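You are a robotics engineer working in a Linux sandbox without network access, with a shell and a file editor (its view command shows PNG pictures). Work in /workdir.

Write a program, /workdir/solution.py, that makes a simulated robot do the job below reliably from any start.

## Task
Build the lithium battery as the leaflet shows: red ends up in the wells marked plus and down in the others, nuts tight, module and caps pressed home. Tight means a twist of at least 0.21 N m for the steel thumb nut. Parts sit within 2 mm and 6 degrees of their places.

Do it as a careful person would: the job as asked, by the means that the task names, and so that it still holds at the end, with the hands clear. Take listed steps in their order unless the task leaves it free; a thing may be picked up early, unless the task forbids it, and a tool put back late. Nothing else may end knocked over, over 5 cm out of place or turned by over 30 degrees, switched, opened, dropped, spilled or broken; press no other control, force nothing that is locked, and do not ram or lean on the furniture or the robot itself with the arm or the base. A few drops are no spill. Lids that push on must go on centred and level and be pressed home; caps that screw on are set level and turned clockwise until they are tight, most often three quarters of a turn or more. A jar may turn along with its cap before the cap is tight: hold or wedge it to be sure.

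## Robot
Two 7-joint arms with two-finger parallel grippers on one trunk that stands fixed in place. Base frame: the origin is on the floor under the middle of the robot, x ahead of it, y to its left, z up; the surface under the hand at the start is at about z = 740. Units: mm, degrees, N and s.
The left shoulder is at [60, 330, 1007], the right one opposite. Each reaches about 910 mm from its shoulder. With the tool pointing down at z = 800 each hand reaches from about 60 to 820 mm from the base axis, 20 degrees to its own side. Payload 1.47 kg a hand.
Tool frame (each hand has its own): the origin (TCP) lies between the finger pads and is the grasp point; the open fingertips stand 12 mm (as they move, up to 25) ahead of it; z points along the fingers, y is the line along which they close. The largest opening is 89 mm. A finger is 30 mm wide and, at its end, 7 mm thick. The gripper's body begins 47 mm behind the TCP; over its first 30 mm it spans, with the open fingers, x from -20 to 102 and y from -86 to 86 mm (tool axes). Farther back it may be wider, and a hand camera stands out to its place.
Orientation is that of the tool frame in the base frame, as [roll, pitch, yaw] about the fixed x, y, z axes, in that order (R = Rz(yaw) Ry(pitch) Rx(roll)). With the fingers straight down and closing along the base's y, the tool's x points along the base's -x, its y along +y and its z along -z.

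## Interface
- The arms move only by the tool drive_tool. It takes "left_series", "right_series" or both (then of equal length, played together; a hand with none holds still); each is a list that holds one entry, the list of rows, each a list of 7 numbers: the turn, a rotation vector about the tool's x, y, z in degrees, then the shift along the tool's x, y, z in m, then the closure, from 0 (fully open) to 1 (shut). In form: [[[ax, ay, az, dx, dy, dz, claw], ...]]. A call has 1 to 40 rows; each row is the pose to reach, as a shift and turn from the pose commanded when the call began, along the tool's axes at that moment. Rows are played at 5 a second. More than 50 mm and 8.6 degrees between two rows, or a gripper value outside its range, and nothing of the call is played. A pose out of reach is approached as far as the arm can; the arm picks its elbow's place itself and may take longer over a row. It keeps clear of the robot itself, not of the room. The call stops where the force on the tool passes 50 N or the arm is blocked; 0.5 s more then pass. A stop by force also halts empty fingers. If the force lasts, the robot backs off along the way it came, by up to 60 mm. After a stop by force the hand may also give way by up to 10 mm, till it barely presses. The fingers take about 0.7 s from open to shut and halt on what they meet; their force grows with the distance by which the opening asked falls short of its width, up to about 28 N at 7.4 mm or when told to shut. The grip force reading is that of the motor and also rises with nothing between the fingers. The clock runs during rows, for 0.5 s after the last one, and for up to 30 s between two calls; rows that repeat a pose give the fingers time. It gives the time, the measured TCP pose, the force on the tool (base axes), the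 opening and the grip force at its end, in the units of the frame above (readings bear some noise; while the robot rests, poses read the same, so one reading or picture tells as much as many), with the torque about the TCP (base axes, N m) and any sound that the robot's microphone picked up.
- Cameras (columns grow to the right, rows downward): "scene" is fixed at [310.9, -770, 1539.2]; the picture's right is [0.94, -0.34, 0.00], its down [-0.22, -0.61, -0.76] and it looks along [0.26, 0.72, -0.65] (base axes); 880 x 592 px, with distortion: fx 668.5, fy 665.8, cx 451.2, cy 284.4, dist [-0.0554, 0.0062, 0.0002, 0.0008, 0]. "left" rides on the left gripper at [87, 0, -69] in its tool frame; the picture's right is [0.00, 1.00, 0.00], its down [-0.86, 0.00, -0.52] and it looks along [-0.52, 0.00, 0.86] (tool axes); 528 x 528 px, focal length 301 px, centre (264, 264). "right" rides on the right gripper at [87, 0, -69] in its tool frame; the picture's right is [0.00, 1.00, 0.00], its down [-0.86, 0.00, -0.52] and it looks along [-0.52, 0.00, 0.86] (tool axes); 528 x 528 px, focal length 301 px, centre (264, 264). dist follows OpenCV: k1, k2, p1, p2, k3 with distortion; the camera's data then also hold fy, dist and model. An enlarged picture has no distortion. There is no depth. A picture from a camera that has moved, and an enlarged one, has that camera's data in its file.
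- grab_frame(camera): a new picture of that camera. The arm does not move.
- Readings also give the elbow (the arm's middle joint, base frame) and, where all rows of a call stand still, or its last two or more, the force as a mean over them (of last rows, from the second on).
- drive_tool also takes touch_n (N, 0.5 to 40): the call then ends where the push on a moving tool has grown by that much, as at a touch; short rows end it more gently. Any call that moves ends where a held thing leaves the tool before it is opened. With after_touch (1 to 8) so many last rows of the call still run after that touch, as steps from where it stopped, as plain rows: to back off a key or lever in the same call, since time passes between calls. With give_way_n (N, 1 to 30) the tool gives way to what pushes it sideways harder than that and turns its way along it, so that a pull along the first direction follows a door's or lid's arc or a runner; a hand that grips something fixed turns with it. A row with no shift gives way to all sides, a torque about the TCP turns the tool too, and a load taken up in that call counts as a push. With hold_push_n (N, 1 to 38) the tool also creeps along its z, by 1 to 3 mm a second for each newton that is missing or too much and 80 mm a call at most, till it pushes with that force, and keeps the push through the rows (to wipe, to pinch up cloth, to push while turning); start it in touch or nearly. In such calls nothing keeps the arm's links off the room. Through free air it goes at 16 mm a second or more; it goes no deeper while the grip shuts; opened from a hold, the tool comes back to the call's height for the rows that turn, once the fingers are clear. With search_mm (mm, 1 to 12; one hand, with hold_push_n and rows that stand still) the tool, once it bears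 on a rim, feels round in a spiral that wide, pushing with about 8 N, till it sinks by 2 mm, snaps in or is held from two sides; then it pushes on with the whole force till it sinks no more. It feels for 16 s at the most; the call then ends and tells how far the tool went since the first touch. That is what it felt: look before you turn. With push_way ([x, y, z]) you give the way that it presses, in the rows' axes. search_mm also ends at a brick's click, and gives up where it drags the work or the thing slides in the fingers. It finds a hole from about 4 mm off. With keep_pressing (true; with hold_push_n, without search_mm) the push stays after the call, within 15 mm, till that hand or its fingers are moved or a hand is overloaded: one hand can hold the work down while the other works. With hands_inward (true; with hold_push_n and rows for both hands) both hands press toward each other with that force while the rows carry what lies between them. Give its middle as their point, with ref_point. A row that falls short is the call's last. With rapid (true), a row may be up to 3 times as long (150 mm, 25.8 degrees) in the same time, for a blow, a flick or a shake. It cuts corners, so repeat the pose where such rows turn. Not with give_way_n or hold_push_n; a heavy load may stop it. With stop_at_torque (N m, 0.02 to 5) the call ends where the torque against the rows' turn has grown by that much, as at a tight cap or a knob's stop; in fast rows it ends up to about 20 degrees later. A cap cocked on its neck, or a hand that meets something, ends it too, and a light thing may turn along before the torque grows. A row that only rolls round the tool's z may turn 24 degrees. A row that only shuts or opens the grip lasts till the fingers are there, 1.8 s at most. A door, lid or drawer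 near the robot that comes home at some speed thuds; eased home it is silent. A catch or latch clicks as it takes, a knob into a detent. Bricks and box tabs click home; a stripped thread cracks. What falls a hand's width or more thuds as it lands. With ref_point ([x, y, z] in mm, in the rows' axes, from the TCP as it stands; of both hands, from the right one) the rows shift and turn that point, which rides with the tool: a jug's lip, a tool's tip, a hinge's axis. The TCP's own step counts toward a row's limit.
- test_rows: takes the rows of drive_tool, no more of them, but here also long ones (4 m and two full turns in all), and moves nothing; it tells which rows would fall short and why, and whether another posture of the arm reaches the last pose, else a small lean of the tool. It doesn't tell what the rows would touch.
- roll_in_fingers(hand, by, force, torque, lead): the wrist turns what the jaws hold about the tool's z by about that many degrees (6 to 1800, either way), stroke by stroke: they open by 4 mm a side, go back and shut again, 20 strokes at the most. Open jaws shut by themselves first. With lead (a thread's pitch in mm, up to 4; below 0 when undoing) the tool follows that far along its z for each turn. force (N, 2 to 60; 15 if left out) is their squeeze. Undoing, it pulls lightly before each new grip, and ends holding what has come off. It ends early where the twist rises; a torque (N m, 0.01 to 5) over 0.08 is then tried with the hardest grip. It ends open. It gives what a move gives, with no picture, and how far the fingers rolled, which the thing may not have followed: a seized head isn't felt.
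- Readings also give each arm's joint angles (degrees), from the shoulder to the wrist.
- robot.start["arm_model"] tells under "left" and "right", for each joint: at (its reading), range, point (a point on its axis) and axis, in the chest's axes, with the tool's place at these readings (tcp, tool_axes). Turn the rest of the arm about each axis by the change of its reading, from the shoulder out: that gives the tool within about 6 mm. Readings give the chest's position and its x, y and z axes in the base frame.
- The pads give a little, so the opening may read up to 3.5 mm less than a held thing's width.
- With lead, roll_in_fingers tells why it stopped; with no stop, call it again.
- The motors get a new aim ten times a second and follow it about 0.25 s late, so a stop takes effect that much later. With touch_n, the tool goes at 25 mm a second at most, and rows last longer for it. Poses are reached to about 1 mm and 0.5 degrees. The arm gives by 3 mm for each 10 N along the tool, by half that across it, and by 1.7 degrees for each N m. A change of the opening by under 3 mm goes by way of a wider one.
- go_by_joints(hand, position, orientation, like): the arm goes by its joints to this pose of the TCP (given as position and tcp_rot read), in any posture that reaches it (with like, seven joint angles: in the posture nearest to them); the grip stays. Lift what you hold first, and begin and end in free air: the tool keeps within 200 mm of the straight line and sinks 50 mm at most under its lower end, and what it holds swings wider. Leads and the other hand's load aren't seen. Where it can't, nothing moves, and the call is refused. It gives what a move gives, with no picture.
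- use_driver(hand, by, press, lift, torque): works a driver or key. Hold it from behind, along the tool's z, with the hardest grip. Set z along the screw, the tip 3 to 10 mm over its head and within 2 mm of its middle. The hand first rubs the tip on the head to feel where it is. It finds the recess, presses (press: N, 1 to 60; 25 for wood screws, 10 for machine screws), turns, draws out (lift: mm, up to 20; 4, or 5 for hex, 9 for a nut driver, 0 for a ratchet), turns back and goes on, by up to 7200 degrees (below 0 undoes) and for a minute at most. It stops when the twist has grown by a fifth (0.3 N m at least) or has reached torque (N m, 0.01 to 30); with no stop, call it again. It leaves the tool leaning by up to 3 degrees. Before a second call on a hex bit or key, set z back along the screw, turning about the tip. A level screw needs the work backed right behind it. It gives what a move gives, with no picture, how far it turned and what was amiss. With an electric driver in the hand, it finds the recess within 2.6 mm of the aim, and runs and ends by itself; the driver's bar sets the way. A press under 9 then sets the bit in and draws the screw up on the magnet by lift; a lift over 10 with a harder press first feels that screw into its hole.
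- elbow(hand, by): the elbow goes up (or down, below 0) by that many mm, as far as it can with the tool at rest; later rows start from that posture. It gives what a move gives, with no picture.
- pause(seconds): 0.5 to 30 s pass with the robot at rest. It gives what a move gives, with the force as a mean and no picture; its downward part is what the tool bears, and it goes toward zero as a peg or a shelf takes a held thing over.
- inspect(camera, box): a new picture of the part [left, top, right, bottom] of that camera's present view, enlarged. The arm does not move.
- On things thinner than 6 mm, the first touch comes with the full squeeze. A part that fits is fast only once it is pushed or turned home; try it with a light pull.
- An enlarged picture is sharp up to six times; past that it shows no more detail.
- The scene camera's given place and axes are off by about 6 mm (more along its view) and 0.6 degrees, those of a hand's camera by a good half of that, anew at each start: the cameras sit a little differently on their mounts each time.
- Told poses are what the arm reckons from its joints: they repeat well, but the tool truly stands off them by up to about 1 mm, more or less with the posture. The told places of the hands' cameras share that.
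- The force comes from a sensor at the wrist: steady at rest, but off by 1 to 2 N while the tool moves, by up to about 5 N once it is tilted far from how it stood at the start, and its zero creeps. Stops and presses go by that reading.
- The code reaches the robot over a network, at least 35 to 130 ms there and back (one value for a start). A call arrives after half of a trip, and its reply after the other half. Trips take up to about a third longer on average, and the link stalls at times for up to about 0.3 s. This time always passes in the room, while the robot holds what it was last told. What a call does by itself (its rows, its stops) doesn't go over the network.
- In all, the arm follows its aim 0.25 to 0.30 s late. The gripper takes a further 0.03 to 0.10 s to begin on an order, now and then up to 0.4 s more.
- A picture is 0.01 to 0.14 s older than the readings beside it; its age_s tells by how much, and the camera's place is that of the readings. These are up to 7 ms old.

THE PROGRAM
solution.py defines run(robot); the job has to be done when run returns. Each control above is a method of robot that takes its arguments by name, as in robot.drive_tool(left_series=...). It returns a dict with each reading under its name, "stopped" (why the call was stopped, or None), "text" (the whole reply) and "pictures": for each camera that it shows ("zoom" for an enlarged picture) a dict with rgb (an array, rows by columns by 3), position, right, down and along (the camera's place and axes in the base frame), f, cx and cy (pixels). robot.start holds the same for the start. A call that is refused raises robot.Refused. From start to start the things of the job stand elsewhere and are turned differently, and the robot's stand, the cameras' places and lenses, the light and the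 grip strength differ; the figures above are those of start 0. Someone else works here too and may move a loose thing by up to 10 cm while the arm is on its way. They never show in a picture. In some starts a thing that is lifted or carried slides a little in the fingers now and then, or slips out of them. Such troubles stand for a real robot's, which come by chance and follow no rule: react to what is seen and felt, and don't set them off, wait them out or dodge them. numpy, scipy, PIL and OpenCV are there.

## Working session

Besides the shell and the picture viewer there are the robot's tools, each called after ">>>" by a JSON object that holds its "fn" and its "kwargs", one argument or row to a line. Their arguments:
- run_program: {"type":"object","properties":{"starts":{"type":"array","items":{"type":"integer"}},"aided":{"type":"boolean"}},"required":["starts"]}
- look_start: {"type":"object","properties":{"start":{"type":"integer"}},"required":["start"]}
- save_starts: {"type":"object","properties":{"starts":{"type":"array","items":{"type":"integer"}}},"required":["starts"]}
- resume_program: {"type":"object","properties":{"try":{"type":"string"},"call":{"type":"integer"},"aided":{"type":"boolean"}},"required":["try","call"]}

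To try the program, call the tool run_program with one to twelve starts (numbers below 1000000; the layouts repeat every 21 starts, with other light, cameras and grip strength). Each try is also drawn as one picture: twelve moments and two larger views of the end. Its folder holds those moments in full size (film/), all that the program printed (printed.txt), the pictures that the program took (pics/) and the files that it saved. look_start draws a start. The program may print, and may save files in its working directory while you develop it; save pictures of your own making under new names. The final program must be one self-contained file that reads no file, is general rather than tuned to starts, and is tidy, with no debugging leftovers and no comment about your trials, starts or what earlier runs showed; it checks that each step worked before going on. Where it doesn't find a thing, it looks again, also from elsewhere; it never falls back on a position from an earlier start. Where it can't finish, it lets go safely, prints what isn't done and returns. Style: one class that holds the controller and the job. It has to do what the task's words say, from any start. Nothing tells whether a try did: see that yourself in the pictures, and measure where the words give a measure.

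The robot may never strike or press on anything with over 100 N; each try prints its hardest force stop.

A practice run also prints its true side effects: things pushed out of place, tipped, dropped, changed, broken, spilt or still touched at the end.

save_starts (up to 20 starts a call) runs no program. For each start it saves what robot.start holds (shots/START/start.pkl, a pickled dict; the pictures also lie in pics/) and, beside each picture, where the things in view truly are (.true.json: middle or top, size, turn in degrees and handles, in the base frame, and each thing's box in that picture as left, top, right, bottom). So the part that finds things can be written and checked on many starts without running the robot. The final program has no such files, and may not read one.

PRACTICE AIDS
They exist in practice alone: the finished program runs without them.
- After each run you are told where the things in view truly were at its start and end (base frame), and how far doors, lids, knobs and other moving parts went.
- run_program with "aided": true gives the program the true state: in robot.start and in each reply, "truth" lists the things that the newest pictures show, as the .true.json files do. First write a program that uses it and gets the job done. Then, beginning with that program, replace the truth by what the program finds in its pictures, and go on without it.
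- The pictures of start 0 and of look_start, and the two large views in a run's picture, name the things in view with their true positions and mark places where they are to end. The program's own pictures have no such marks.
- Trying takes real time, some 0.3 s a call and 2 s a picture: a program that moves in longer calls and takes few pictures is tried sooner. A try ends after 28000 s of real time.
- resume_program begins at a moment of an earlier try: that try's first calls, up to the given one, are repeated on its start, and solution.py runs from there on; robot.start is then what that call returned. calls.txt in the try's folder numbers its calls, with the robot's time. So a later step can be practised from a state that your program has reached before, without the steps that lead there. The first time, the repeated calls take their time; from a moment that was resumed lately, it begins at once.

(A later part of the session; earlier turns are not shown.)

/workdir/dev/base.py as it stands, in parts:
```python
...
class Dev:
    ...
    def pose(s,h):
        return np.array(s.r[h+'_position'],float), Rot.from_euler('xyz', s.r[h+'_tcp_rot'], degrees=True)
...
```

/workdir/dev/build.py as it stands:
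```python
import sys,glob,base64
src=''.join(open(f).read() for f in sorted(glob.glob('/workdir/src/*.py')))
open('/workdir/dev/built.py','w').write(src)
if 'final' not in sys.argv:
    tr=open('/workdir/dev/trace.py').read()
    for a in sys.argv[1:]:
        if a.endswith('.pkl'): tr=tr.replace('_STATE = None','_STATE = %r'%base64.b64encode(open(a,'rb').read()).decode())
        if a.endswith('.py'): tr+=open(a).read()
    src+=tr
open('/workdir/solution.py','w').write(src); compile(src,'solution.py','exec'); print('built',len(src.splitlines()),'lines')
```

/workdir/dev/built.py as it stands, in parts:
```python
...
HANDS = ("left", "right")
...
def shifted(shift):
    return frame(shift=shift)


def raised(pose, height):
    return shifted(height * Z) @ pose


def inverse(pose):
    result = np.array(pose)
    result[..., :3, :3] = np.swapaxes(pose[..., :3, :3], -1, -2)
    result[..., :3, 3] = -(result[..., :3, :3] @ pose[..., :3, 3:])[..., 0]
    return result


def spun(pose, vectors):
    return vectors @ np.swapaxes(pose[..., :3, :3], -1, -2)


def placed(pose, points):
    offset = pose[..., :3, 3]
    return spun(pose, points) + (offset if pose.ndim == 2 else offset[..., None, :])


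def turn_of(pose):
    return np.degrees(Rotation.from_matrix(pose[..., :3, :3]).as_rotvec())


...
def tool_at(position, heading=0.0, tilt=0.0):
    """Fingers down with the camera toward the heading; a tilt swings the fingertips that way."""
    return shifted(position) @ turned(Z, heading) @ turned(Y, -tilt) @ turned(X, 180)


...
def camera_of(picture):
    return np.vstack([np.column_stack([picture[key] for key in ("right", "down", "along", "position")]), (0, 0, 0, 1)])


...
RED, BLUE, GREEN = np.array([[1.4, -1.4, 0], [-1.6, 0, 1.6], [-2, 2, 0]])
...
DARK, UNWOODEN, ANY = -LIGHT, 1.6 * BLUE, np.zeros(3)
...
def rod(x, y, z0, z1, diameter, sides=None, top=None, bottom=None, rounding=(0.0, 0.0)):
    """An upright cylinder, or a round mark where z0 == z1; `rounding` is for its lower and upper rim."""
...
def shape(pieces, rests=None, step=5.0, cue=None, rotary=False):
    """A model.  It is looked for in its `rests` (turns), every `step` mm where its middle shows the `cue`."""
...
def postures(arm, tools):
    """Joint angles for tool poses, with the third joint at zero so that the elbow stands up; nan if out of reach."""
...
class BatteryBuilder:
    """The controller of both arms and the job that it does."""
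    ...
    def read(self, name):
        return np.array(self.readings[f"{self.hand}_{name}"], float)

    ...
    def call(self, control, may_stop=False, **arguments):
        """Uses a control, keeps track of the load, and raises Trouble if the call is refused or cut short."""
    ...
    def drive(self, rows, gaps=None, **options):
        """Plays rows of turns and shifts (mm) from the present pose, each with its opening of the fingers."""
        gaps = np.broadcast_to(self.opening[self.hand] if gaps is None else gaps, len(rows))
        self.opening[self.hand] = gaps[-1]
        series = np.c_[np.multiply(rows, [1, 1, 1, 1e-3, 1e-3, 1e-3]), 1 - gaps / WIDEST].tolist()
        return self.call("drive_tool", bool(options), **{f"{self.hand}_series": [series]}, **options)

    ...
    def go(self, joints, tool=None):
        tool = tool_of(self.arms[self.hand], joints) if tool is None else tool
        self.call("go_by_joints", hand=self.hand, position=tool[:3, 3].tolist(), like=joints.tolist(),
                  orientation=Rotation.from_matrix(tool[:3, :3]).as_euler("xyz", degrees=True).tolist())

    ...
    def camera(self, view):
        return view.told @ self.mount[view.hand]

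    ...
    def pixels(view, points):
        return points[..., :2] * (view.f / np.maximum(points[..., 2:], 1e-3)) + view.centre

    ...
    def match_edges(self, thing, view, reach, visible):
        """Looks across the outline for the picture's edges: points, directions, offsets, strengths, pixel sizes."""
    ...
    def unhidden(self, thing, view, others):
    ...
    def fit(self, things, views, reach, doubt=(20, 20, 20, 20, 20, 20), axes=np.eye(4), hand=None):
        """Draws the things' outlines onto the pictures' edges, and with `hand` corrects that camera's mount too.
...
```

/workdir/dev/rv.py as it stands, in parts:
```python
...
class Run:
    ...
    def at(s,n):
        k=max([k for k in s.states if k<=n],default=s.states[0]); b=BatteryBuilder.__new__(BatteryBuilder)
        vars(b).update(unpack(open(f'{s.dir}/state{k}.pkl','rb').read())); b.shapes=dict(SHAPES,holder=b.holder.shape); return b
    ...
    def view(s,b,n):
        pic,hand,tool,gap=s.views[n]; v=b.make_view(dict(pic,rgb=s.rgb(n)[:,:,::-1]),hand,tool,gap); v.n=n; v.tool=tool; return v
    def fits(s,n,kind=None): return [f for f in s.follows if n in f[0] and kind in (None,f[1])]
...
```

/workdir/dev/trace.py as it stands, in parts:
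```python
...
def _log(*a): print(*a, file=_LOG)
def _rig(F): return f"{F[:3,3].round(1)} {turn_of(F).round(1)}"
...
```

```bash
cd /workdir; grep MOVE runs/019_start16/trace.txt | cut -c1-170; sed -n '772,896p' runs/018_start16/trace.txt | grep -v "follow cell\|follow nut\|go_by" | cut -c1-190
```

```text
MOVE go [-0.6  0.5 -0.2]
MOVE [0, 0, 0] 1 0 {} err [-0.4 -0.1  0. ] [ 0.2 -0.  -0. ] [ 38.4  25.5   2.6  77.7  -1.   76.7 -49. ]
MOVE [0, 0, -90] 3 0 {} err [-0.1 -0.6  0.1] [ 0.2 -0.  -0. ] [ 37.9  28.    3.1  88.8  -1.4  63.2 -48.7]
MOVE [0, 0, 0] 1 0 {} err [-0.1 -0.5  0.4] [ 0.2 -0.  -0. ] [ 37.9  27.9   3.1  88.8  -1.4  63.1 -48.7]
MOVE [0, 0, 0] 1 0 {} err [ 0.  -0.6  0.3] [ 0.2 -0.  -0. ] [ 37.9  28.    3.1  88.8  -1.4  63.1 -48.7]
MOVE [0, 0, 0] 5 0 {} err [-0.1 -0.6  0.3] [ 0.2 -0.  -0. ] [ 37.9  28.    3.1  88.8  -1.4  63.2 -48.7]
MOVE [0, 0, -30] 7 0 {} err [ 0.1 -0.2  0. ] [ 0.2 -0.  -0. ] [ 37.8  29.8   3.2  91.1  -1.7  59.1 -48.6]
MOVE [0, 0, 0] 2 0 {} err [ 0.1 -0.2  0.3] [ 0.2 -0.  -0. ] [ 37.8  29.7   3.2  91.1  -1.6  59.1 -48.6]
MOVE [0, 0, 30] 1 0 {} err [-0.3  0.5  0.1] [ 0.3 -0.1 -0. ] [ 37.7  28.    3.5  88.7  -1.6  63.1 -48.5]
MOVE [0, 0, 0] 1 0 {} err [-0.6  0.   0.1] [ 0.2 -0.  -0. ] [ 37.6  28.    3.4  88.8  -1.6  63.1 -48.5]
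MOVE [0, 0, 0] 5 0 {} err [-0.6  0.1  0.1] [ 0.2 -0.  -0. ] [ 37.6  28.    3.4  88.8  -1.6  63.1 -48.5]
MOVE [0, 0, -30] 7 0 {} err [-0.2  0.3  0. ] [ 0.2 -0.  -0. ] [ 37.5  29.8   3.6  91.   -1.9  59.1 -48.4]
MOVE [0, 0, 30] 7 0 {} err [ 0.  -0.1  0.2] [0.3 0.  0. ] [ 37.3  28.    3.8  88.7  -1.8  63.1 -48.5]
MOVE [0, 0, -30] 1 3 {} err [-0.6 -0.3 -0.4] [ 0.2 -0.  -0. ] [ 39.2  29.7   1.4  91.2  -0.6  59.  -49.2]
MOVE [1, 0, 0] 1 0 {} err [-0.5  0.2 -0.1] [ 0.2 -0.  -0. ] [ 39.2  29.9   1.4  90.9  -0.6  59.1 -49.2]
MOVE [1, 0, 0] 1 0 {} err [-0.1 -0.6 -0.3] [ 0.2 -0.  -0. ] [ 39.1  30.    1.4  90.7  -0.6  59.2 -49.4]
MOVE [1, 0, 0] 1 0 {} err [ 0.   0.  -0.4] [ 0.2 -0.  -0. ] [ 39.   30.2   1.4  90.4  -0.6  59.3 -49.4]
MOVE [-1, 0, 0] 1 0 {} err [ 0.  -0.4 -0.2] [ 0.2 -0.  -0. ] [ 39.1  30.    1.4  90.7  -0.6  59.1 -49.4]
MOVE [-1, 0, 0] 1 0 {} err [-0.4  0.5 -0.2] [ 0.2 -0.  -0. ] [ 39.2  29.9   1.5  90.9  -0.7  59.1 -49.2]
MOVE [-1, 0, 0] 1 0 {} err [-0.6 -0.1 -0.2] [ 0.2 -0.  -0. ] [ 39.2  29.7   1.5  91.2  -0.7  59.  -49.2]
MOVE [0, 1, 0] 1 0 {} err [ 0.2  0.4 -0.2] [ 0.2 -0.  -0. ] [ 39.2  30.    1.5  90.7  -0.7  59.1 -49.1]
MOVE [0, 1, 0] 1 0 {} err [-0.4  0.3 -0.1] [ 0.2 -0.  -0. ] [ 39.3  30.    1.5  90.6  -0.7  59.2 -49. ]
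MOVE [0, 1, 0] 1 0 {} err [-0.4  0.1 -0.1] [ 0.2 -0.  -0. ] [ 39.4  30.1   1.5  90.5  -0.7  59.2 -48.9]
MOVE [0, -1, 0] 1 0 {} err [0.2 0.3 0. ] [ 0.2 -0.  -0. ] [ 39.3  30.    1.5  90.6  -0.7  59.2 -49. ]
MOVE [0, -1, 0] 1 0 {} err [0.2 0.1 0.2] [ 0.2 -0.  -0. ] [ 39.2  30.    1.5  90.7  -0.7  59.2 -49.1]
MOVE [0, -1, 0] 1 0 {} err [-0.4 -0.4  0.2] [ 0.2 -0.  -0. ] [ 39.1  29.7   1.5  91.1  -0.7  59.  -49.2]
MOVE [0, 0, 120] 3 0 {} err [ 0.  -0.2 -0.8] [ 0.2 -0.  -0.1] [ 38.5  25.5   2.4  77.7  -0.9  76.6 -49. ]
MOVE [0, 0, 0] 3 0 {} err [ 0.1  0.  -0.3] [ 0.2 -0.  -0.1] [ 38.5  25.6   2.4  77.6  -0.9  76.7 -49. ]
MOVE [0, 0, -90] 9 0 {} err [-0.1  0.1 -0.4] [ 0.2 -0.  -0. ] [ 38.1  28.1   2.9  88.6  -1.3  63.2 -48.7]
MOVE [0, 0, -30] 7 0 {'touch_n': 4} err [-0.2  0.  -0.5] [ 0.2 -0.  -0. ] [ 37.9  29.8   3.   91.1  -1.6  59.  -48.6]
MOVE [0, 0, 0] 2 0 {} err [-0.2  0.1  0. ] [ 0.2 -0.  -0. ] [ 37.9  29.8   3.   91.1  -1.6  59.  -48.6]
MOVE [0, 0, 30] 1 0 {} err [-0.3 -0.5 -0.6] [ 0.2 -0.  -0. ] [ 37.7  27.9   3.3  88.9  -1.5  63.  -48.6]
MOVE [0, 0, -30] 7 0 {'touch_n': 4} err [ 0.1  0.3 -0.3] [ 0.2 -0.  -0. ] [ 37.6  29.9   3.4  91.   -1.8  59.1 -48.5]
MOVE [0, 0, 0] 2 0 {} err [0.2 0.3 0.1] [ 0.2 -0.  -0. ] [ 37.6  29.8   3.4  91.   -1.8  59.1 -48.5]
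== bring divider call 814 t896 done 12
PLAN divider left final=True cost1.5 [ 421. -240.  784.]->[485. -38. 799.] lean 0/0 w2 grip[ 0.  -0.  37.4] 0.2s
  #815 t898 l drive1 [ 453.1 -138.   910.4] g10.0 F[-0.2  0.3 -0.4] Mz0.02   
!! RECOVER no free way leads to [ 421. -240.  955.]
== recover call 815 t898 done 12
    follow lid True q0.88 n2202 d[ 1.  -0.3  0.1] r[-0.   0.   0.1] at [324.9 -39.  750.1] v[817, 818, 819]
    follow divider True q0.77 n365 d[-0.3  0.4  0. ] r[0. 0. 0.] at [ 420.3 -239.1  784. ] v[817, 818, 819]
    follow holder True q0.72 n4865 d[ 0.1 -1.   0. ] r[-0.   0.   0.1] at [484.7 -38.8 751. ] v[817, 818, 819]
survey {}
PLAN divider right final=True cost0.9 [ 420. -239.  784.]->[485. -39. 799.] lean 0/0 w2 grip[ 0.  -0.  37.4] 0.2s
  #841 t917 r drive1 [ 443.4 -292.5 1177. ] g10.0 F[-0.4  0.3 -0.1] Mz-0.01   
    follow divider True q0.94 n146 d[ 0.4  0.  -0. ] r[-0.  -0.   0.1] at [ 420.7 -239.1  784. ] v[843, 844]
  #845 t922 r drive3 [ 420.6 -239.1  851.1] g10.0 F[-0.1  0.1  0.2] Mz0.00   
  #846 t924 r drive8 [ 421.4 -239.4  821.9] g10.0 F[0.  0.3 0.5] Mz0.01 {'touch_n': 4}  
  #847 t926 r drive1 [ 421.2 -239.3  821.8] g1.9 F[-0.4  0.4  0.2] Mz0.01   
  #848 t927 r drive4 [ 421.5 -239.2  955.9] g1.9 F[ 0.1  0.5 -0.6] Mz0.00   
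    follow divider True q0.72 n49 d[ 0.1  0.1 -0. ] r[-0.1  0.1 -0.3] at [484.6 -38.8 918.2] v[850, 851]
    follow holder True q0.76 n1360 d[ 1.3 -1.   0.1] r[-0.   0.  -0.1] at [486.  -39.8 751.1] v[850, 851]
  #852 t931 r drive2 [486.6 -39.7 880.5] g1.9 F[-0.2  0.2  0.1] Mz0.00   
    follow divider True q0.91 n38 d[ 0.3  0.4 -0. ] r[-0.3  0.2  0. ] at [487.  -39.8 842.7] v[853, 854]
    follow holder True q0.75 n901 d[-0.   0.4  0.1] r[-0. -0.  0.] at [486.  -39.4 751.1] v[853, 854]
  #855 t933 r drive5 [485.2 -38.3 860.2] g1.9 F[-0.4  0.  -0.2] Mz0.02 {'touch_n': 4}  
  #856 t935 r drive9 [485.5 -38.5 851.9] g1.9 F[-0.8  0.2  0.2] Mz-0.24   
  #857 t937 r drive5 [485.9 -39.  831. ] g1.9 F[-1.8  1.7  3.4] Mz-0.10 {'touch_n': 7}  
  #858 t938 r drive1 [485.1 -40.3 829.6] g10.0 F[-0.3  0.3  0.4] Mz0.00   
  #859 t939 r drive3 [485.3 -40.  909.7] g10.0 F[-0.4  0.2  0.1] Mz0.01   
    follow holder True q0.70 n1051 d[ 0.  -0.2  0.1] r[ 0.  0. -0.] at [486.  -39.6 751.1] v[860, 861]
    follow divider True q0.62 n134 d[0.7 0.3 0. ] r[ 0.   0.1 -0.1] at [486.7 -39.3 793.1] v[860, 861]
== bring lid call 861 t939 done 13
PLAN lid right final=True cost0.6 [325. -39. 750.]->[486. -40. 822.] lean 0/0 w60 grip[ 0.   0.  35.8] 0.2s
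  #862 t941 r drive1 [485.  -40.4 909.8] g70.0 F[-0.2  0.5  0.4] Mz0.00   
    follow lid True q0.94 n852 d[0.4 0.4 0.1] r[-0.  0.  0.] at [325.6 -38.7 750.2] v[864, 865]
  #866 t946 r drive3 [325.5 -38.9 807.3] g70.0 F[-0.2  0.4  0.2] Mz0.01   
  #867 t947 r drive6 [325.7 -38.8 785.4] g70.0 F[-0.1  0.5  0.4] Mz0.01 {'touch_n': 4}  
  #868 t949 r drive1 [325.6 -39.1 785.4] g60.0 F[0.1 0.2 0.3] Mz-0.03   
  #869 t950 r drive4 [326.1 -39.5 920.2] g60.0 F[ 0.   0.  -2.2] Mz0.01   
    follow lid True q0.91 n392 d[-0.5  0.4  0.3] r[0.1 0.  0.4] at [486.1 -39.6 885.2] v[871, 872]
    follow holder True q0.60 n510 d[-0.2  0.2  0. ] r[0.  0.  0.2] at [485.8 -39.4 751. ] v[871, 872]
  #873 t953 r drive1 [485.4 -39.9 883. ] g60.0 F[-0.1  0.2 -2.4] Mz0.01   
    follow lid True q0.94 n396 d[0.6 0.1 0.1] r[-0.   0.  -0.2] at [485.6 -39.6 848.1] v[874, 875]
    follow holder True q0.51 n314 d[ 0.1  0.4 -0. ] r[ 0.   0.  -0.1] at [485.9 -39.  751. ] v[874, 875]
  #876 t956 r drive7 [485.9 -39.1 862.4] g60.0 F[-0.6 -0.1 -2.1] Mz0.02 {'touch_n': 4} STOP 
  #877 t957 r drive1 [485.9 -39.4 882. ] g60.0 F[-0.5  0.2 -2.5] Mz0.01   
    follow lid True q0.94 n396 d[-0.1 -0.1  0.1] r[ 0.1 -0.  -0. ] at [486.  -39.2 847.2] v[878, 879]
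    follow holder False q0.47 n311 d[0. 0. 0.] r[0. 0. 0.] at [485.9 -39.  751. ] v[878, 879]
    search holder v[878, 879] 1.8s: 
!! RECOVER the holder is not where it was
== recover call 879 t957 done 13
  #880 t960 r drive2 [486.1 -39.  927.9] g60.0 F[-0.1  0.4 -2.2] Mz0.01   
    follow lid True q0.92 n199 d[ 0.2 -0.4  0. ] r[-0.  -0.   0.1] at [325.8 -39.2 884.9] v[882]
  #883 t964 r drive3 [325.7 -38.6 799.9] g60.0 F[-0.2  0.4 -2.5] Mz0.00   
  #884 t966 r drive5 [325.1 -38.7 785.7] g60.0 F[-0.2  0.5 -2. ] Mz0.01 {'touch_n': 4} STOP 
  #885 t967 r drive1 [325.2 -38.6 785.9] g69.6 F[-0.2  0.1  0.1] Mz0.01   
  #886 t968 r drive3 [325.4 -39.1 904.1] g69.6 F[-0.1  0.2  0.5] Mz0.01   
    follow lid True q0.83 n2259 d[-0.5 -0.2 -0.1] r[-0.   0.  -0.1] at [325.  -39.  750.8] v[888, 889, 890]
    follow holder True q0.67 n5707 d[-1.1  0.2 -0. ] r[-0.   0.   0.1] at [484.8 -38.9 751. ] v[888, 889, 890]
survey {}
PLAN lid left final=True cost0.8 [325. -39. 751.]->[485. -39. 822.] lean 0/0 w60 grip[ 0.   0.  35.8] 0.2s
  #912 t988 l drive1 [ 439.2  129.6 1173. ] g69.6 F[-0.3  0.3  0. ] Mz0.00   
    follow lid True q0.94 n852 d[-1.  1.  0.] r[-0.  0. -0.] at [324.  -38.  750.9] v[914, 915]
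  #916 t992 l drive3 [324.4 -38.5 807.1] g69.6 F[-0.4  0.2  0.2] Mz0.01   
  #917 t994 l drive6 [323.8 -37.6 786.3] g69.6 F[-0.2  0.2 -0.1] Mz0.01 {'touch_n': 4}  
  #918 t996 l drive1 [323.8 -37.8 786.5] g60.0 F[-1.  -0.9  0.5] Mz0.03   
  #919 t998 l drive4 [323.6 -38.2 921.6] g60.0 F[-0.1  0.  -2.7] Mz0.01   
    follow lid True q0.92 n420 d[-0.2  0.6 -0.3] r[ 0.4  0.  -0. ] at [483.6 -38.6 885.5] v[921, 922]
    follow holder True q0.67 n622 d[-0.2  0.6  0. ] r[ 0.   0.  -0.1] at [484.6 -38.3 751. ] v[921, 922]
  #923 t1001 l drive1 [485.8 -38.7 885. ] g60.0 F[-0.2  0.5 -2.4] Mz0.01   
    follow lid True q0.91 n416 d[-0.1  0.4 -0.5] r[ 0.1 -0.1  0. ] at [485.8 -38.  848.5] v[924, 925]
    follow holder True q0.57 n381 d[-0.3  0.1 -0. ] r[-0.  0.  0.] at [484.3 -38.2 751. ] v[924, 925]
  #926 t1004 l drive7 [484.5 -38.5 857.1] g60.0 F[ 0.9 -0.1 -2.2] Mz-0.01 {'touch_n': 4} STOP 
  #927 t1006 l drive1 [484.6 -38.5 857.1] g69.6 F[-0.3  0.1 -0.1] Mz0.01   
  #928 t1006 l drive2 [483.9 -38.3 902.9] g69.6 F[-0.1  0.3 -0.2] Mz0.01   
    follow holder True q0.55 n182 d[-0.8  0.4 -0. ] r[-0.   0.  -0.3] at [483.5 -37.8 751. ] v[929, 930]
    follow lid True q0.93 n704 d[ 1.1 -0.5 -0.4] r[ 0.  -0.   0.2] at [484.6 -38.3 821.6] v[929, 930]
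== bring nut call 930 t1006 done 14
PLAN nut right final=True cost3.6 [ 291. -418.  751.]->[484.  99. 846.] lean 0/0 w27.2 grip[ 0.  -0.  29.8] 1.3s
    search nut v[933, 935] 0.7s: [ 291.  -417.1  751. ] [ 0.   0.  10.5] q0.94 n112
PLAN nut right final=True cost2.9 [ 291. -417.  751.]->[484.  99. 846.] lean 0/0 w27.2 grip[ 0.  -0.  29.8] 1.2s
  #936 t1018 r drive1 [ 309.2 -457.2  895.6] g36.8 F[-0.4  0.   0.1] Mz0.00   
  #940 t1021 r drive3 [ 290.4 -416.9  796.9] g36.8 F[-0.6 -0.1  0.2] Mz0.01   
  #941 t1023 r drive5 [ 291.3 -417.8  779.8] g36.8 F[-0.4 -0.2  0.5] Mz0.00 {'touch_n': 4}  
  #942 t1024 r drive1 [ 291.3 -417.8  779.9] g27.1 F[-0.5 -0.2  0.6] Mz0.00   
  #943 t1025 r drive4 [ 290.8 -417.7  925.6] g27.1 F[-0.1 -0.1  0.1] Mz-0.01   
Traceback (most recent call last):
  File "solution.py", line 1377, in build
    try: super().build()
         ~~~~~~~~~~~~~^^
  File "solution.py", line 1292, in build
    self.persist(self.bring, kind, seat)
    ~~~~~~~~~~~~^^^^^^^^^^^^^^^^^^^^^^^^
  File "solution.py", line 1368, in persist
    return super().persist(step, *a)
           ~~~~~~~~~~~~~~~^^^^^^^^^^
  File "solution.py", line 1280, in persist
    return step(*arguments)
  File "solution.py", line 1270, in bring
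    return self.confirm(fitter(turned_seat), seat)
                        ~~~~~~^^^^^^^^^^^^^
  File "solution.py", line 1275, in fit_nut
    raise SystemExit
SystemExit
== end call 943 t1025 done 14
```

```bash
cd /workdir; cat > dev/u4.py <<'E'
from rv import *
r=Run('018')
for h in HANDS:
    A=np.array([placed(inverse(tool),np.array(pic['position'])) for n,(pic,hand,tool,gap) in r.views.items() if hand==h]); print(h,A.mean(0),A.std(0),abs(A-A.mean(0)).max(0))
for n in (57,58,60,61,64,65,68,69,72,73,76,77,80,81):
    pic,hand,tool,gap=r.views[n]; print(n,placed(inverse(tool),np.array(pic['position'])),tool[:3,3],pic['position'])
print(pic)
E
python3 dev/u4.py; cat runs/018_start16/pics/057*.json 2>/dev/null | head -30; ls runs/018_start16/pics | head -5; du -sh runs/018_start16
```

```text
left [ 86.2    0.32 -69.01] [0.52 0.81 0.41] [1.19 1.61 2.35]
right [ 86.89  -0.17 -69.36] [0.44 0.47 0.42] [1.61 1.63 1.92]
57 [ 86.75   0.22 -69.77] [516.9  60.8 945.5] [ 516.7  137.7 1026. ]
58 [ 86.59   0.41 -70.1 ] [516.9  60.8 945.5] [ 516.9  137.5 1026.3]
60 [ 87.14   0.38 -68.88] [518.9  58.8 850.3] [518.8 134.8 931.3]
61 [ 87.12   0.28 -68.78] [518.9  58.8 850.3] [518.7 134.8 931.2]
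64 [ 87.38   0.37 -69.28] [518.3  56.9 849. ] [518.3 132.8 930.7]
65 [ 87.48   0.27 -69.26] [518.3  56.9 849. ] [518.2 132.9 930.7]
68 [ 87.43   0.36 -69.14] [518.5  56.4 848.8] [518.4 131.8 930.9]
69 [ 87.45   0.36 -69.24] [518.5  56.4 848.8] [518.4 131.8 931. ]
72 [ 87.15   0.16 -69.29] [520.5  56.5 848.9] [520.2 131.6 931.1]
73 [ 87.27   0.16 -69.37] [520.5  56.5 848.9] [520.2 131.7 931.2]
76 [ 87.08   0.33 -69.74] [516.5  57.3 848.5] [516.2 132.4 931. ]
77 [ 86.89   0.43 -70.47] [516.5  57.3 848.5] [516.3 132.1 931.7]
80 [ 87.2   -0.07 -69.21] [518.4  59.7 850. ] [517.7 135.  932. ]
81 [ 87.2   -0.07 -69.21] [518.4  59.7 850. ] [517.7 135.  932. ]
{'position': array([517.7, 135. , 932. ]), 'right': array([1.  , 0.  , 0.01]), 'down': array([-0.  , -0.93,  0.38]), 'along': array([ 0.01, -0.38, -0.93]), 'f': 492.9, 'cx': 268.9, 'cy': 160.7, 'age_s': 0.048}
000_left.json
000_left.png
000_right.json
000_right.png
000_scene.json
274M	runs/018_start16
```

```bash
cd /workdir; cat > dev/y1.py <<'E'
def _probe(self):
    self.hand = "right"
    self.go(postures(self.arms["right"], tool_at((450, -200, 1190), 0, 10)))
    self.hand = "left"
    self.go(self.read("joint angles") + (20, 0, 0, 0, 0, 0, 30))
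    self.go(postures(self.arms["left"], tool_at((520, 200, 1100))))
    self.go(self.arms["left"].rest)
    def state(what):
        out = []
        for k in range(4):
            if k > 1: self.call('pause', seconds=0.5 * k - 0.5)
            r = self.call('inspect', camera=self.hand, box=[200, 200, 300, 300]); cam = camera_of(r['pictures']['zoom']) @ inverse(self.eye[self.hand].pose)
            out.append(f"{(self.tool() - C)[:3, 3].round(1)} cam{(cam - C)[:3, 3].round(1)}")
        _log('MOVE', what, *out, turn_of(cam @ inverse(self.tool())))
        return r
    def rel(d, n, dwell=0, **k):
        nonlocal C
        rows = np.c_[np.zeros((n, 3)), np.outer(np.arange(1, n + 1) / n, spun(inverse(C), np.array(d, float)))]
        self.drive([*rows] + [rows[-1]] * dwell, **k); C = shifted(d) @ C
        return state((d, n))
    for self.hand, T in (("right", tool_at((518, 60, 1000), 90, 0)), ("left", tool_at((518, -60, 1000), -60, 0))):
        self.go(postures(self.arms[self.hand], T), T); C = T
        r = state('go'); _log('MOVE', list(r.keys()), _rig(self.eye[self.hand].pose))
        for a in (([0,0,-90],3),([0,0,-30],7),([0,0,30],1),([1,0,0],1),([1,0,0],1),([0,1,0],1),([0,-1,0],1),([0,0,90],2)):
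            rel(*a)
        self.go(self.arms[self.hand].rest)
BatteryBuilder.build = _probe
E
python3 dev/build.py dev/y1.py
```

```text
built 1406 lines
```

>>> {"fn": "run_program", "kwargs": {
  "starts": [16]
}}

```text
start 16: the program ran to its end; ended at 90 s after 132 calls; force stops 0; side effects: none; picture: runs/020_start16/film.png
truly, at the start (base frame, mm): lithium cell middle [573.0, 242.0, 786.0], turned 34.0 degrees; lithium cell middle [269.0, 356.0, 775.0], turned -7.0 degrees; lithium cell middle [315.0, 162.0, 786.0], turned 25.0 degrees; lithium cell middle [381.0, 286.0, 786.0], turned -166.0 degrees; lithium cell middle [384.0, 363.0, 775.0], turned -127.0 degrees; lithium cell middle [381.0, 162.0, 786.0], turned 51.0 degrees; lithium cell middle [504.0, 371.0, 775.0], turned 6.0 degrees; lithium cell middle [447.0, 224.0, 786.0], turned 44.0 degrees; lithium cell middle [447.0, 162.0, 786.0], turned -51.0 degrees; lithium cell middle [596.0, 154.0, 775.0], turned 152.0 degrees; lithium cell middle [513.0, 224.0, 786.0], turned -3.0 degrees; lithium cell middle [253.0, 170.0, 786.0], turned 5.0 degrees; cell divider middle [420.0, -239.0, 784.0], turned 0.0 degrees; contact lid middle [325.0, -39.0, 765.0], turned -90.0 degrees; steel thumb nut middle [228.0, -153.0, 751.0], turned 117.0 degrees; steel thumb nut middle [291.0, -417.0, 751.0], turned 51.0 degrees
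truly, at the end (base frame, mm): lithium cell middle [573.0, 242.0, 786.0], turned 34.0 degrees; lithium cell middle [269.0, 356.0, 775.0], turned -7.0 degrees; lithium cell middle [315.0, 162.0, 786.0], turned 25.0 degrees; lithium cell middle [381.0, 286.0, 786.0], turned -166.0 degrees; lithium cell middle [384.0, 363.0, 775.0], turned -127.0 degrees; lithium cell middle [381.0, 162.0, 786.0], turned 51.0 degrees; lithium cell middle [504.0, 371.0, 775.0], turned 6.0 degrees; lithium cell middle [447.0, 224.0, 786.0], turned 44.0 degrees; lithium cell middle [447.0, 162.0, 786.0], turned -51.0 degrees; lithium cell middle [596.0, 154.0, 775.0], turned 152.0 degrees; lithium cell middle [513.0, 224.0, 786.0], turned -3.0 degrees; lithium cell middle [253.0, 170.0, 786.0], turned 5.0 degrees; cell divider middle [420.0, -239.0, 784.0], turned 0.0 degrees; contact lid middle [325.0, -39.0, 765.0], turned -90.0 degrees; steel thumb nut middle [228.0, -153.0, 751.0], turned 117.0 degrees; steel thumb nut middle [291.0, -417.0, 751.0], turned 51.0 degrees
```

```bash
cd /workdir; grep MOVE runs/020_start16/trace.txt | cut -c1-220
```

```text
MOVE go [-0.6  0.5 -0.2] cam[-0.7  1.4  0.2] [-0.6  0.5 -0.2] cam[-0.7  1.2  0.1] [-0.2  0.   0. ] cam[-0.7  1.  -0. ] [-0.2  0.   0. ] cam[-0.7  1.  -0. ] [ 0.03  0.02 -0.01]
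MOVE ['stopped', 'text', '5.28 times; it has an f, cx and cy of its own', 'pictures'] [ 86.2   0.6 -69.3] [-24.4 -24.4  87.7]
MOVE ([0, 0, -90], 3) [0.4 0.2 1.2] cam[-0.2  0.8  0.8] [0.4 0.2 1.2] cam[-0.2  0.7  0.5] [-0.1 -0.4  0.2] cam[-0.2  0.7  0.5] [-0.1 -0.4  0.2] cam[-0.2  0.7  0.5] [0.02 0.01 0.  ]
MOVE ([0, 0, -30], 7) [-0.3 -0.2 -0.2] cam[-0.5  0.8 -0. ] [-0.3 -0.2 -0.2] cam[-0.5  0.8  0.1] [-0.2 -0.1  0.3] cam[-0.5  0.8  0.3] [-0.2 -0.1  0.3] cam[-0.5  0.8  0.3] [ 0.01  0.02 -0.  ]
MOVE ([0, 0, 30], 1) [-0.2 -0.4 -1.1] cam[-0.3  0.7 -0.1] [-0.2 -0.4 -1.1] cam[-0.2  1.   0.3] [ 0.2  0.  -0.2] cam[-0.3  0.9 -0.1] [ 0.2  0.  -0.1] cam[-0.3  0.9 -0.1] [0.01 0.03 0.  ]
MOVE ([1, 0, 0], 1) [ 0.1  0.1 -0.2] cam[-0.3  1.3 -0.1] [ 0.1  0.1 -0.2] cam[-0.3  1.3 -0.1] [0.  0.1 0. ] cam[-0.4  1.3  0.1] [0.  0.1 0. ] cam[-0.4  1.3  0. ] [0.01 0.03 0.  ]
MOVE ([1, 0, 0], 1) [ 0.3 -0.5 -0.3] cam[ 0.1  0.4 -0.1] [ 0.3 -0.5 -0.3] cam[ 0.1  0.4 -0.1] [ 0.2 -0.3 -0.1] cam[0.  0.5 0.1] [ 0.2 -0.3 -0.1] cam[0.  0.5 0. ] [ 0.01  0.03 -0.  ]
MOVE ([0, 1, 0], 1) [-0.1 -0.2 -0.2] cam[-0.4  0.7  0.2] [-0.1 -0.2 -0.2] cam[-0.4  0.7  0.2] [ 0.1 -0.3 -0.1] cam[-0.3  0.6  0.1] [ 0.1 -0.3 -0.2] cam[-0.3  0.6  0.1] [0.   0.02 0.02]
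MOVE ([0, -1, 0], 1) [ 0.1  0.7 -0.1] cam[-0.3  1.6  0.1] [ 0.1  0.7 -0.1] cam[-0.3  1.6  0.1] [ 0.   0.7 -0.2] cam[-0.3  1.6  0.1] [ 0.1  0.7 -0.2] cam[-0.3  1.6  0.1] [0.   0.02 0.02]
MOVE ([0, 0, 90], 2) [ 0.4 -0.2 -0.6] cam[ 0.1  0.9 -0.1] [ 0.4 -0.2 -0.6] cam[0.2 1.1 0.7] [ 0.2  0.1 -0.2] cam[-0.   1.  -0.1] [ 0.3  0.1 -0.2] cam[0. 1. 0.] [0.02 0.03 0.08]
MOVE go [ 0.7 -1.  -0.6] cam[-0.6  0.9  0. ] [ 0.7 -1.  -0.6] cam[-0.5  1.2  0.3] [ 0.8 -0.4 -0.2] cam[-0.5  1.2  0.1] [ 0.8 -0.4 -0.2] cam[-0.5  1.2  0.1] [ 0.08  0.13 -0.02]
MOVE ['stopped', 'text', '5.28 times; it has an f, cx and cy of its own', 'pictures'] [ 87.8   0.5 -68.8] [-24.3 -24.4  87.6]
MOVE ([0, 0, -90], 3) [ 0.6 -0.5  0.3] cam[-0.4  1.1  0.5] [ 0.6 -0.5  0.3] cam[-0.4  1.1  0.5] [0.7 0.4 0.3] cam[-0.7  2.   0.5] [0.7 0.3 0.2] cam[-0.7  2.   0.4] [ 0.06  0.12 -0.03]
MOVE ([0, 0, -30], 7) [ 0.1 -0.4  0.7] cam[-1.2  1.3  0.7] [ 0.1 -0.4  0.7] cam[-1.2  1.3  0.7] [ 0.  -0.3  0.5] cam[-1.2  1.3  0.7] [ 0.  -0.3  0.5] cam[-1.2  1.3  0.6] [ 0.09  0.12 -0.02]
MOVE ([0, 0, 30], 1) [ 0.2  0.3 -1. ] cam[-0.8  1.9 -0.1] [ 0.2  0.3 -1. ] cam[-0.4  1.3  0.5] [ 0.5 -0.2 -0.2] cam[-0.6  1.3  0.1] [ 0.5 -0.2 -0.1] cam[-0.6  1.3  0.2] [ 0.06  0.12 -0.03]
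MOVE ([1, 0, 0], 1) [0.5 0.4 0. ] cam[-0.5  2.   0.1] [0.5 0.4 0. ] cam[-0.5  2.   0.1] [0.5 0.3 0.1] cam[-0.6  1.8  0.3] [0.5 0.3 0.1] cam[-0.6  1.8  0.2] [ 0.    0.08 -0.03]
MOVE ([1, 0, 0], 1) [ 0.6 -0.4 -0.3] cam[-0.5  1.1 -0.1] [ 0.6 -0.4 -0.3] cam[-0.4  1.1 -0.1] [ 0.7 -0.5 -0.1] cam[-0.5  1.1  0.2] [ 0.7 -0.5 -0.1] cam[-0.5  1.1  0.1] [-0.01  0.08 -0.02]
MOVE ([0, 1, 0], 1) [ 0.5 -0.2 -0.2] cam[-0.8  1.2 -0.1] [ 0.5 -0.2 -0.2] cam[-0.9  1.2 -0.1] [ 0.4 -0.3 -0.3] cam[-0.9  1.1 -0.2] [ 0.5 -0.3 -0.3] cam[-0.9  1.1 -0.2] [-0.    0.09 -0.04]
MOVE ([0, -1, 0], 1) [ 0.5  0.7 -0.3] cam[-0.9  2.1 -0.2] [ 0.5  0.7 -0.3] cam[-0.9  2.1 -0.2] [ 0.5  0.7 -0.3] cam[-0.9  2.1 -0.2] [ 0.4  0.7 -0.3] cam[-0.9  2.1 -0.2] [ 0.    0.09 -0.03]
MOVE ([0, 0, 90], 2) [ 0.3  0.3 -0.6] cam[-0.9  1.8  0.3] [ 0.3  0.3 -0.6] cam[-0.9  1.6  0.8] [ 0.4  0.2 -0.2] cam[-0.9  1.8  0.1] [ 0.4  0.2 -0.1] cam[-0.9  1.8  0.2] [ 0.07  0.14 -0.03]
```

```bash
cd /workdir; cat > dev/u4.py <<'E'
from rv import *
r=Run('018')
for h in HANDS:
    R=[(n,tool,camera_of(pic)) for n,(pic,hand,tool,gap) in r.views.items() if hand==h and n-1 in r.views]
    A=np.vstack([np.c_[t[:3,:3],np.eye(3)] for n,t,c in R]); y=np.concatenate([c[:3,3]-t[:3,3] for n,t,c in R])
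    x=np.linalg.lstsq(A.T@A+np.diag([0,0,1,0,0,0]),A.T@y+[0,0,-69,0,0,0],rcond=None)[0]; print(h,x,(y-A@x).reshape(-1,3).std(0))
    print(np.array([turn_of(inverse(t)@c) for n,t,c in R]).std(0))
    for n,t,c in R[::len(R)//14]: print('  ',n,t[:3,3],round(np.degrees(np.arctan2(t[1,0],t[0,0]))),(c[:3,3]-placed(t,np.array([87,0,-69.]))))
E
python3 dev/u4.py
```

```text
left [ 86.64  -0.04 -69.    -0.98   0.38   0.02] [0.27 0.29 0.45]
[0.07 0.07 0.05]
   25 [ 474.3  222.6 1184.2] 39 [-1.35  0.36  0.13]
   112 [ 425.8  152.4 1176.6] 84 [-0.8   0.15 -0.6 ]
   161 [ 475.8  222.3 1172.6] 39 [-1.39 -0.04 -0.33]
   247 [ 450.   213.2 1175.8] -126 [-0.77  0.51 -0.68]
   304 [518.4 -15.3 849.7] -90 [-1.18  0.86 -0.15]
   360 [516.3 -93.  849. ] -90 [-1.08  0.71 -0.34]
   415 [518.8 -95.7 852.1] -90 [-1.06  0.86 -0.05]
   468 [501.3 371.  946.2] 39 [-1.22  0.04 -0.29]
   526 [392.9 363.7 953.4] 4 [-1.48  0.09 -0.2 ]
   574 [ 439.6  129.6 1173.2] -81 [-1.    0.43  0.03]
   636 [ 564.9  134.  1146.2] -21 [-1.14  0.92  0.6 ]
   690 [450.1  17.8 861.6] -120 [-0.75  0.26  0.24]
   745 [390.1 161.1 953.2] -4 [-1.12  0.38 -0.3 ]
   806 [ 452.5 -140.2  964.7] -75 [-1.14  0.82  0.01]
   904 [ 475.6  222.1 1174.1] 39 [-1.82  0.04 -0.15]
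right [ 86.61  -0.09 -69.39   0.32   0.49  -0.01] [0.26 0.34 0.45]
[0.08 0.07 0.08]
   38 [ 449.5 -206.3 1183.9] 70 [-0.11 -0.3   0.93]
   51 [594.6 153.9 945. ] 56 [0.8  0.73 2.  ]
   92 [ 573.9 -238.3 1146.8] 10 [ 0.17  0.63 -0.26]
   172 [ 450.4 -207.6 1173.3] 70 [ 0.03 -0.11  0.35]
   184 [594.6 154.4 945.5] 56 [ 0.27 -0.22  0.27]
   225 [ 574.6 -236.7 1145. ] 10 [-0.01  0.79  0.55]
   388 [ 451.  -206.7 1173.4] 70 [-0.06 -0.36  0.22]
   455 [ 573.8 -238.5 1146.6] 10 [-0.44  0.27  0.2 ]
   580 [ 450.9 -207.5 1173.2] 70 [0.17 0.28 0.13]
   647 [ 573.6 -238.4 1146. ] 10 [-0.22  0.02  0.75]
   714 [ 450.3 -206.7 1173.3] 70 [ 0.02 -0.17  0.45]
   831 [ 573.6 -238.4 1146.1] 10 [0.21 0.78 0.4 ]
   844 [ 420.3 -239.2  955.8] 0 [-0.18  0.42  0.15]
   889 [ 450.4 -207.5 1172.9] 70 [-0.24  0.02  0.33]
   939 [ 290.8 -416.9  925.5] -19 [-0.31  0.37  0.25]
```

```bash
cd /workdir; cat > dev/u2.py <<'E'
from rv import *
r=Run('018'); C=[]
for n in (58,125,191,257,283,301,323,341,408,497,515,533,667,752,770,788,806):
    b=r.at(n); f=r.fits(n,'cell')[0]; b.mount=f[4]; v=r.view(b,n); P=f[2]
    if n in (125,191,257,408,667): P=raised(P,-3.3)
    d=v.told[:3,3]-placed(v.tool,np.array([86.6,0,-69.2])); d[2]=0; P=shifted(d)@P; v.tool=shifted(d)@v.tool
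    C.append((b,v,P))
def model(p):
    z1,z2,z3,db,d,rr,rb,z0,dd,dr,zd=p
    return shape([rod(0,0,z0,z1,d,BLUE,rounding=(rb,0)),rod(0,0,z1,z2,dr,RED,rounding=(0,rr)),rod(0,0,z3,z3,db,top=-RED),rod(0,0,zd,zd,dd,bottom=ANY)],rotary=True)
def cost(p,verbose=False):
    m=model(p); tot=0
    for b,v,P in C:
        t=Record(kind='cell',shape=m,pose=P); b.things=[t]; b.fit([t],[v],4,(9,2,.5,.3,.3,.1),v.tool)
        _,_,off,st,px=b.match_edges(t,v,1.2,b.unhidden(t,v,[])); tot+=(st*np.minimum(off**2,.5)).sum()/st.sum()
        if verbose:
            s=f"{v.n} {t.pose[2,2]:.0f} {(inverse(v.tool)@t.pose-inverse(v.tool)@P)[:3,3]} {t.quality:.2f}"; t.pose=P; b.fit([t],[v],4,(9,9,9,9,9,.1),v.tool)
            print(s,(inverse(v.tool)@t.pose-inverse(v.tool)@P)[:3,3],turn_of(inverse(v.tool)@t.pose@inverse(inverse(v.tool)@P)),round(t.quality,2))
    return tot/len(C)
p=np.array([28,35,35.3,13,32,1,1,-35,28,32.5,-35.3]); c=cost(p); print(c)
for step in (.5,.5,.25,.25):
    for i in range(len(p)):
        for s in (step,-step):
            while True:
                q=p.copy(); q[i]+=s; k=cost(q) if min(q[5:7])>=0 else 9
                if k<c-3e-4: p,c=q,k
                else: break
    print(p,c,flush=True)
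cost(p,True)
E
timeout 560 python3 dev/u2.py
```

```text
0.1033945840093377
[ 28.5  35.   35.3  13.   32.    1.5   1.  -35.   27.5  32.5 -35.3] 0.08060477418554124
[ 28.5  35.   35.3  13.   32.    1.5   1.  -35.   27.5  32.5 -35.3] 0.08060477418554124
[ 28.5  35.   35.3  13.   32.    1.5   1.  -35.   27.5  32.5 -35.3] 0.08060477418554124
[ 28.5  35.   35.3  13.   32.    1.5   1.  -35.   27.5  32.5 -35.3] 0.08060477418554124
58 1 [-1.46  0.29 -0.17] 0.68 [ 0.9  -0.01 -2.02] [ 0.84 -1.3   0.  ] 0.71
125 1 [-1.01 -0.02  0.04] 0.80 [ 1.86 -0.05 -2.23] [ 0.4  -2.17 -0.  ] 0.82
191 1 [-3.1  -0.11 -0.21] 0.66 [-0.43 -0.02 -2.41] [-0.05 -1.54  0.  ] 0.77
257 1 [-0.37 -0.03  0.05] 0.81 [ 0.97 -0.01 -1.43] [ 0.3  -2.93  0.  ] 0.82
283 -1 [-0.16  0.07 -0.12] 0.86 [ 0.09  0.06 -0.33] [-0.01 -0.1  -0.  ] 0.86
301 1 [-0.28  0.22  0.01] 0.62 [ 2.83  0.4  -1.89] [-0.99 -1.83 -0.  ] 0.62
323 -1 [-0.14  0.16  0.17] 0.89 [-0.36  0.16  0.28] [ 0.07 -0.27 -0.  ] 0.89
341 1 [ 1.09  0.26 -0.05] 0.66 [ 2.76  0.46 -1.23] [-0.75 -2.14 -0.  ] 0.66
408 1 [-1.8   0.2   0.02] 0.68 [ 1.5   0.57 -2.14] [-0.27 -1.94 -0.  ] 0.66
497 -1 [0.42 0.06 0.22] 0.88 [-0.07  0.09  0.53] [-0.22 -0.09 -0.  ] 0.88
515 -1 [-0.01  0.22  0.  ] 0.86 [ 0.22  0.21 -0.22] [-0.28 -0.51 -0.  ] 0.8
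533 1 [-0.36  0.14  0.19] 0.73 [ 1.71 -0.02 -1.39] [ 0.37 -3.13 -0.  ] 0.73
667 1 [-1.15  0.32  0.15] 0.79 [ 0.7   0.22 -1.28] [-0.07 -2.64 -0.  ] 0.77
752 -1 [ 0.07 -0.3   0.06] 0.87 [-0.55 -0.    0.78] [0.72 0.07 0.  ] 0.87
770 1 [0.47 0.31 0.06] 0.70 [ 2.37 -0.05 -1.4 ] [ 0.68 -2.86  0.  ] 0.77
788 -1 [-0.28  0.04  0.06] 0.85 [-0.21 -0.01  0.05] [0.88 0.25 0.  ] 0.87
806 1 [ 0.13  0.24 -0.07] 0.76 [ 2.46  0.08 -2.42] [-0.27 -2.68 -0.  ] 0.78
```

```bash
cd /workdir; cat > dev/u5.py <<'E'
exec(open('/workdir/dev/u2.py').read().split("p=np.array")[0])
m=model([28.5,35,35.3,13,32,1.5,1,-35,27.5,32.5,-35.3]); ims=[]
for b,v,P in C:
    if v.n not in (770,533,788,323): continue
    t=Record(kind='cell',shape=m,pose=P); b.things=[t]; b.fit([t],[v],4,(9,2,.5,.3,.3,.1),v.tool)
    im=cv2.resize(r.rgb(v.n),None,fx=2,fy=2,interpolation=cv2.INTER_CUBIC)
    Pt,O,off,st,px=b.match_edges(t,v,1.2,b.unhidden(t,v,[]))
    for u in b.pixels(v,placed(inverse(b.camera(v)),Pt)): cv2.circle(im,tuple(((u*2+.5)*16).astype(int).tolist()),24,(0,255,0),-1,cv2.LINE_AA,4)
    ims.append(im[200:960,370:690])
cv2.imwrite('/workdir/view/a.png',np.hstack(ims))
E
python3 dev/u5.py
```

```text
(no output)
```

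View /workdir/view/a.png

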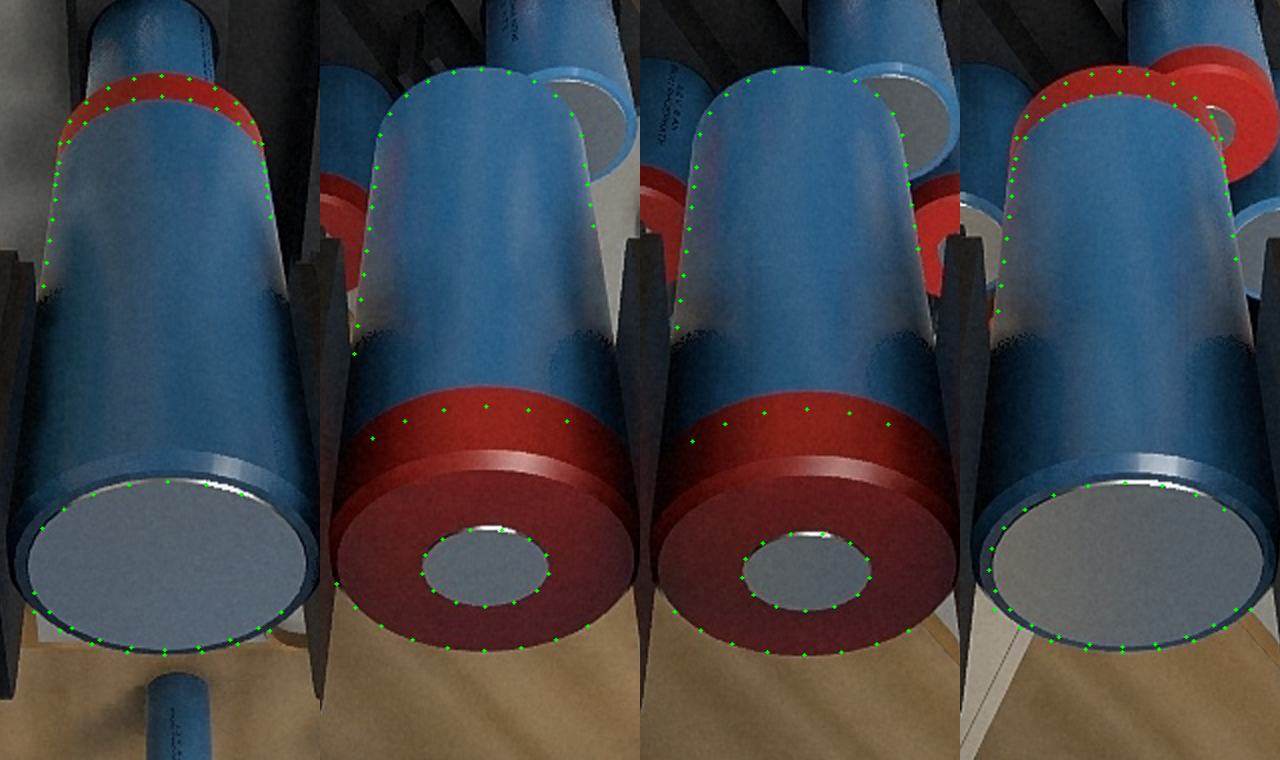

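```bash
cd /workdir; sed -i 's/p=np.array(\[28,35,35.3,13,32,1,1,-35,28,32.5,-35.3\])/p=np.array([26.5,35,35.3,13,32,1,1,-35,27.5,32.5,-35.3])/; s/for step in (.5,.5,.25,.25)/for step in (.5,.25)/' dev/u2.py; timeout 560 python3 dev/u2.py; python3 dev/rv.py 018 871 872 878 879 929 930
```

```text
0.0636762363749801
[ 26.5  34.5  35.3  13.   32.5   0.5   1.  -35.   27.5  32.5 -35.3] 0.05879758838222264
[ 26.5   34.5   35.3   12.75  32.5    0.5    1.25 -35.    27.5   32.5  -35.3 ] 0.05674770814106471
58 1 [-1.36  0.32 -0.18] 0.82 [-0.83  0.01 -0.63] [0.63 0.05 0.  ] 0.83
125 1 [-0.96 -0.01 -0.  ] 0.91 [-0.38 -0.04 -0.34] [ 0.26  0.22 -0.  ] 0.91
191 1 [-2.95 -0.04 -0.21] 0.81 [-2.15 -0.01 -1.02] [-0.04 -0.15  0.  ] 0.81
257 1 [-0.43  0.07  0.07] 0.91 [-1.47 -0.01  0.47] [ 0.25 -0.77  0.  ] 0.93
283 -1 [ 0.54  0.02 -0.41] 0.82 [ 0.84  0.02 -0.67] [0.01 0.2  0.  ] 0.82
301 1 [-0.09  0.01 -0.08] 0.70 [ 0.86  0.52 -0.65] [-0.87  0.13  0.  ] 0.75
323 -1 [ 0.36  0.2  -0.04] 0.84 [ 0.42  0.23 -0.09] [-0.    0.02  0.  ] 0.84
341 1 [ 1.09  0.09 -0.06] 0.71 [0.33 0.52 0.21] [-0.83 -0.51 -0.  ] 0.79
408 1 [-1.33  0.42 -0.18] 0.78 [-0.58  0.49 -0.72] [-0.24  0.06  0.  ] 0.77
497 -1 [0.88 0.07 0.06] 0.84 [0.79 0.25 0.13] [-0.48  0.29 -0.  ] 0.87
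515 -1 [ 0.78  0.24 -0.3 ] 0.82 [ 1.14  0.2  -0.64] [-0.33 -0.15 -0.  ] 0.82
533 1 [ 0.58 -0.01 -0.19] 0.88 [-0.3  -0.02 -0.01] [ 0.35 -0.99 -0.  ] 0.84
667 1 [-0.93  0.23  0.03] 0.88 [-1.38  0.24  0.2 ] [-0.02 -0.49  0.  ] 0.87
752 -1 [ 0.6  -0.19  0.11] 0.84 [ 0.31 -0.02  0.38] [0.8  0.44 0.  ] 0.83
770 1 [0.54 0.27 0.02] 0.85 [ 0.35 -0.04 -0.05] [ 0.78 -0.74  0.  ] 0.86
788 -1 [ 0.48 -0.27 -0.21] 0.83 [ 0.52 -0.01 -0.29] [0.93 0.55 0.  ] 0.84
806 1 [ 0.12  0.14 -0.07] 0.86 [ 0.4   0.16 -0.48] [-0.11 -0.38  0.  ] 0.85
```

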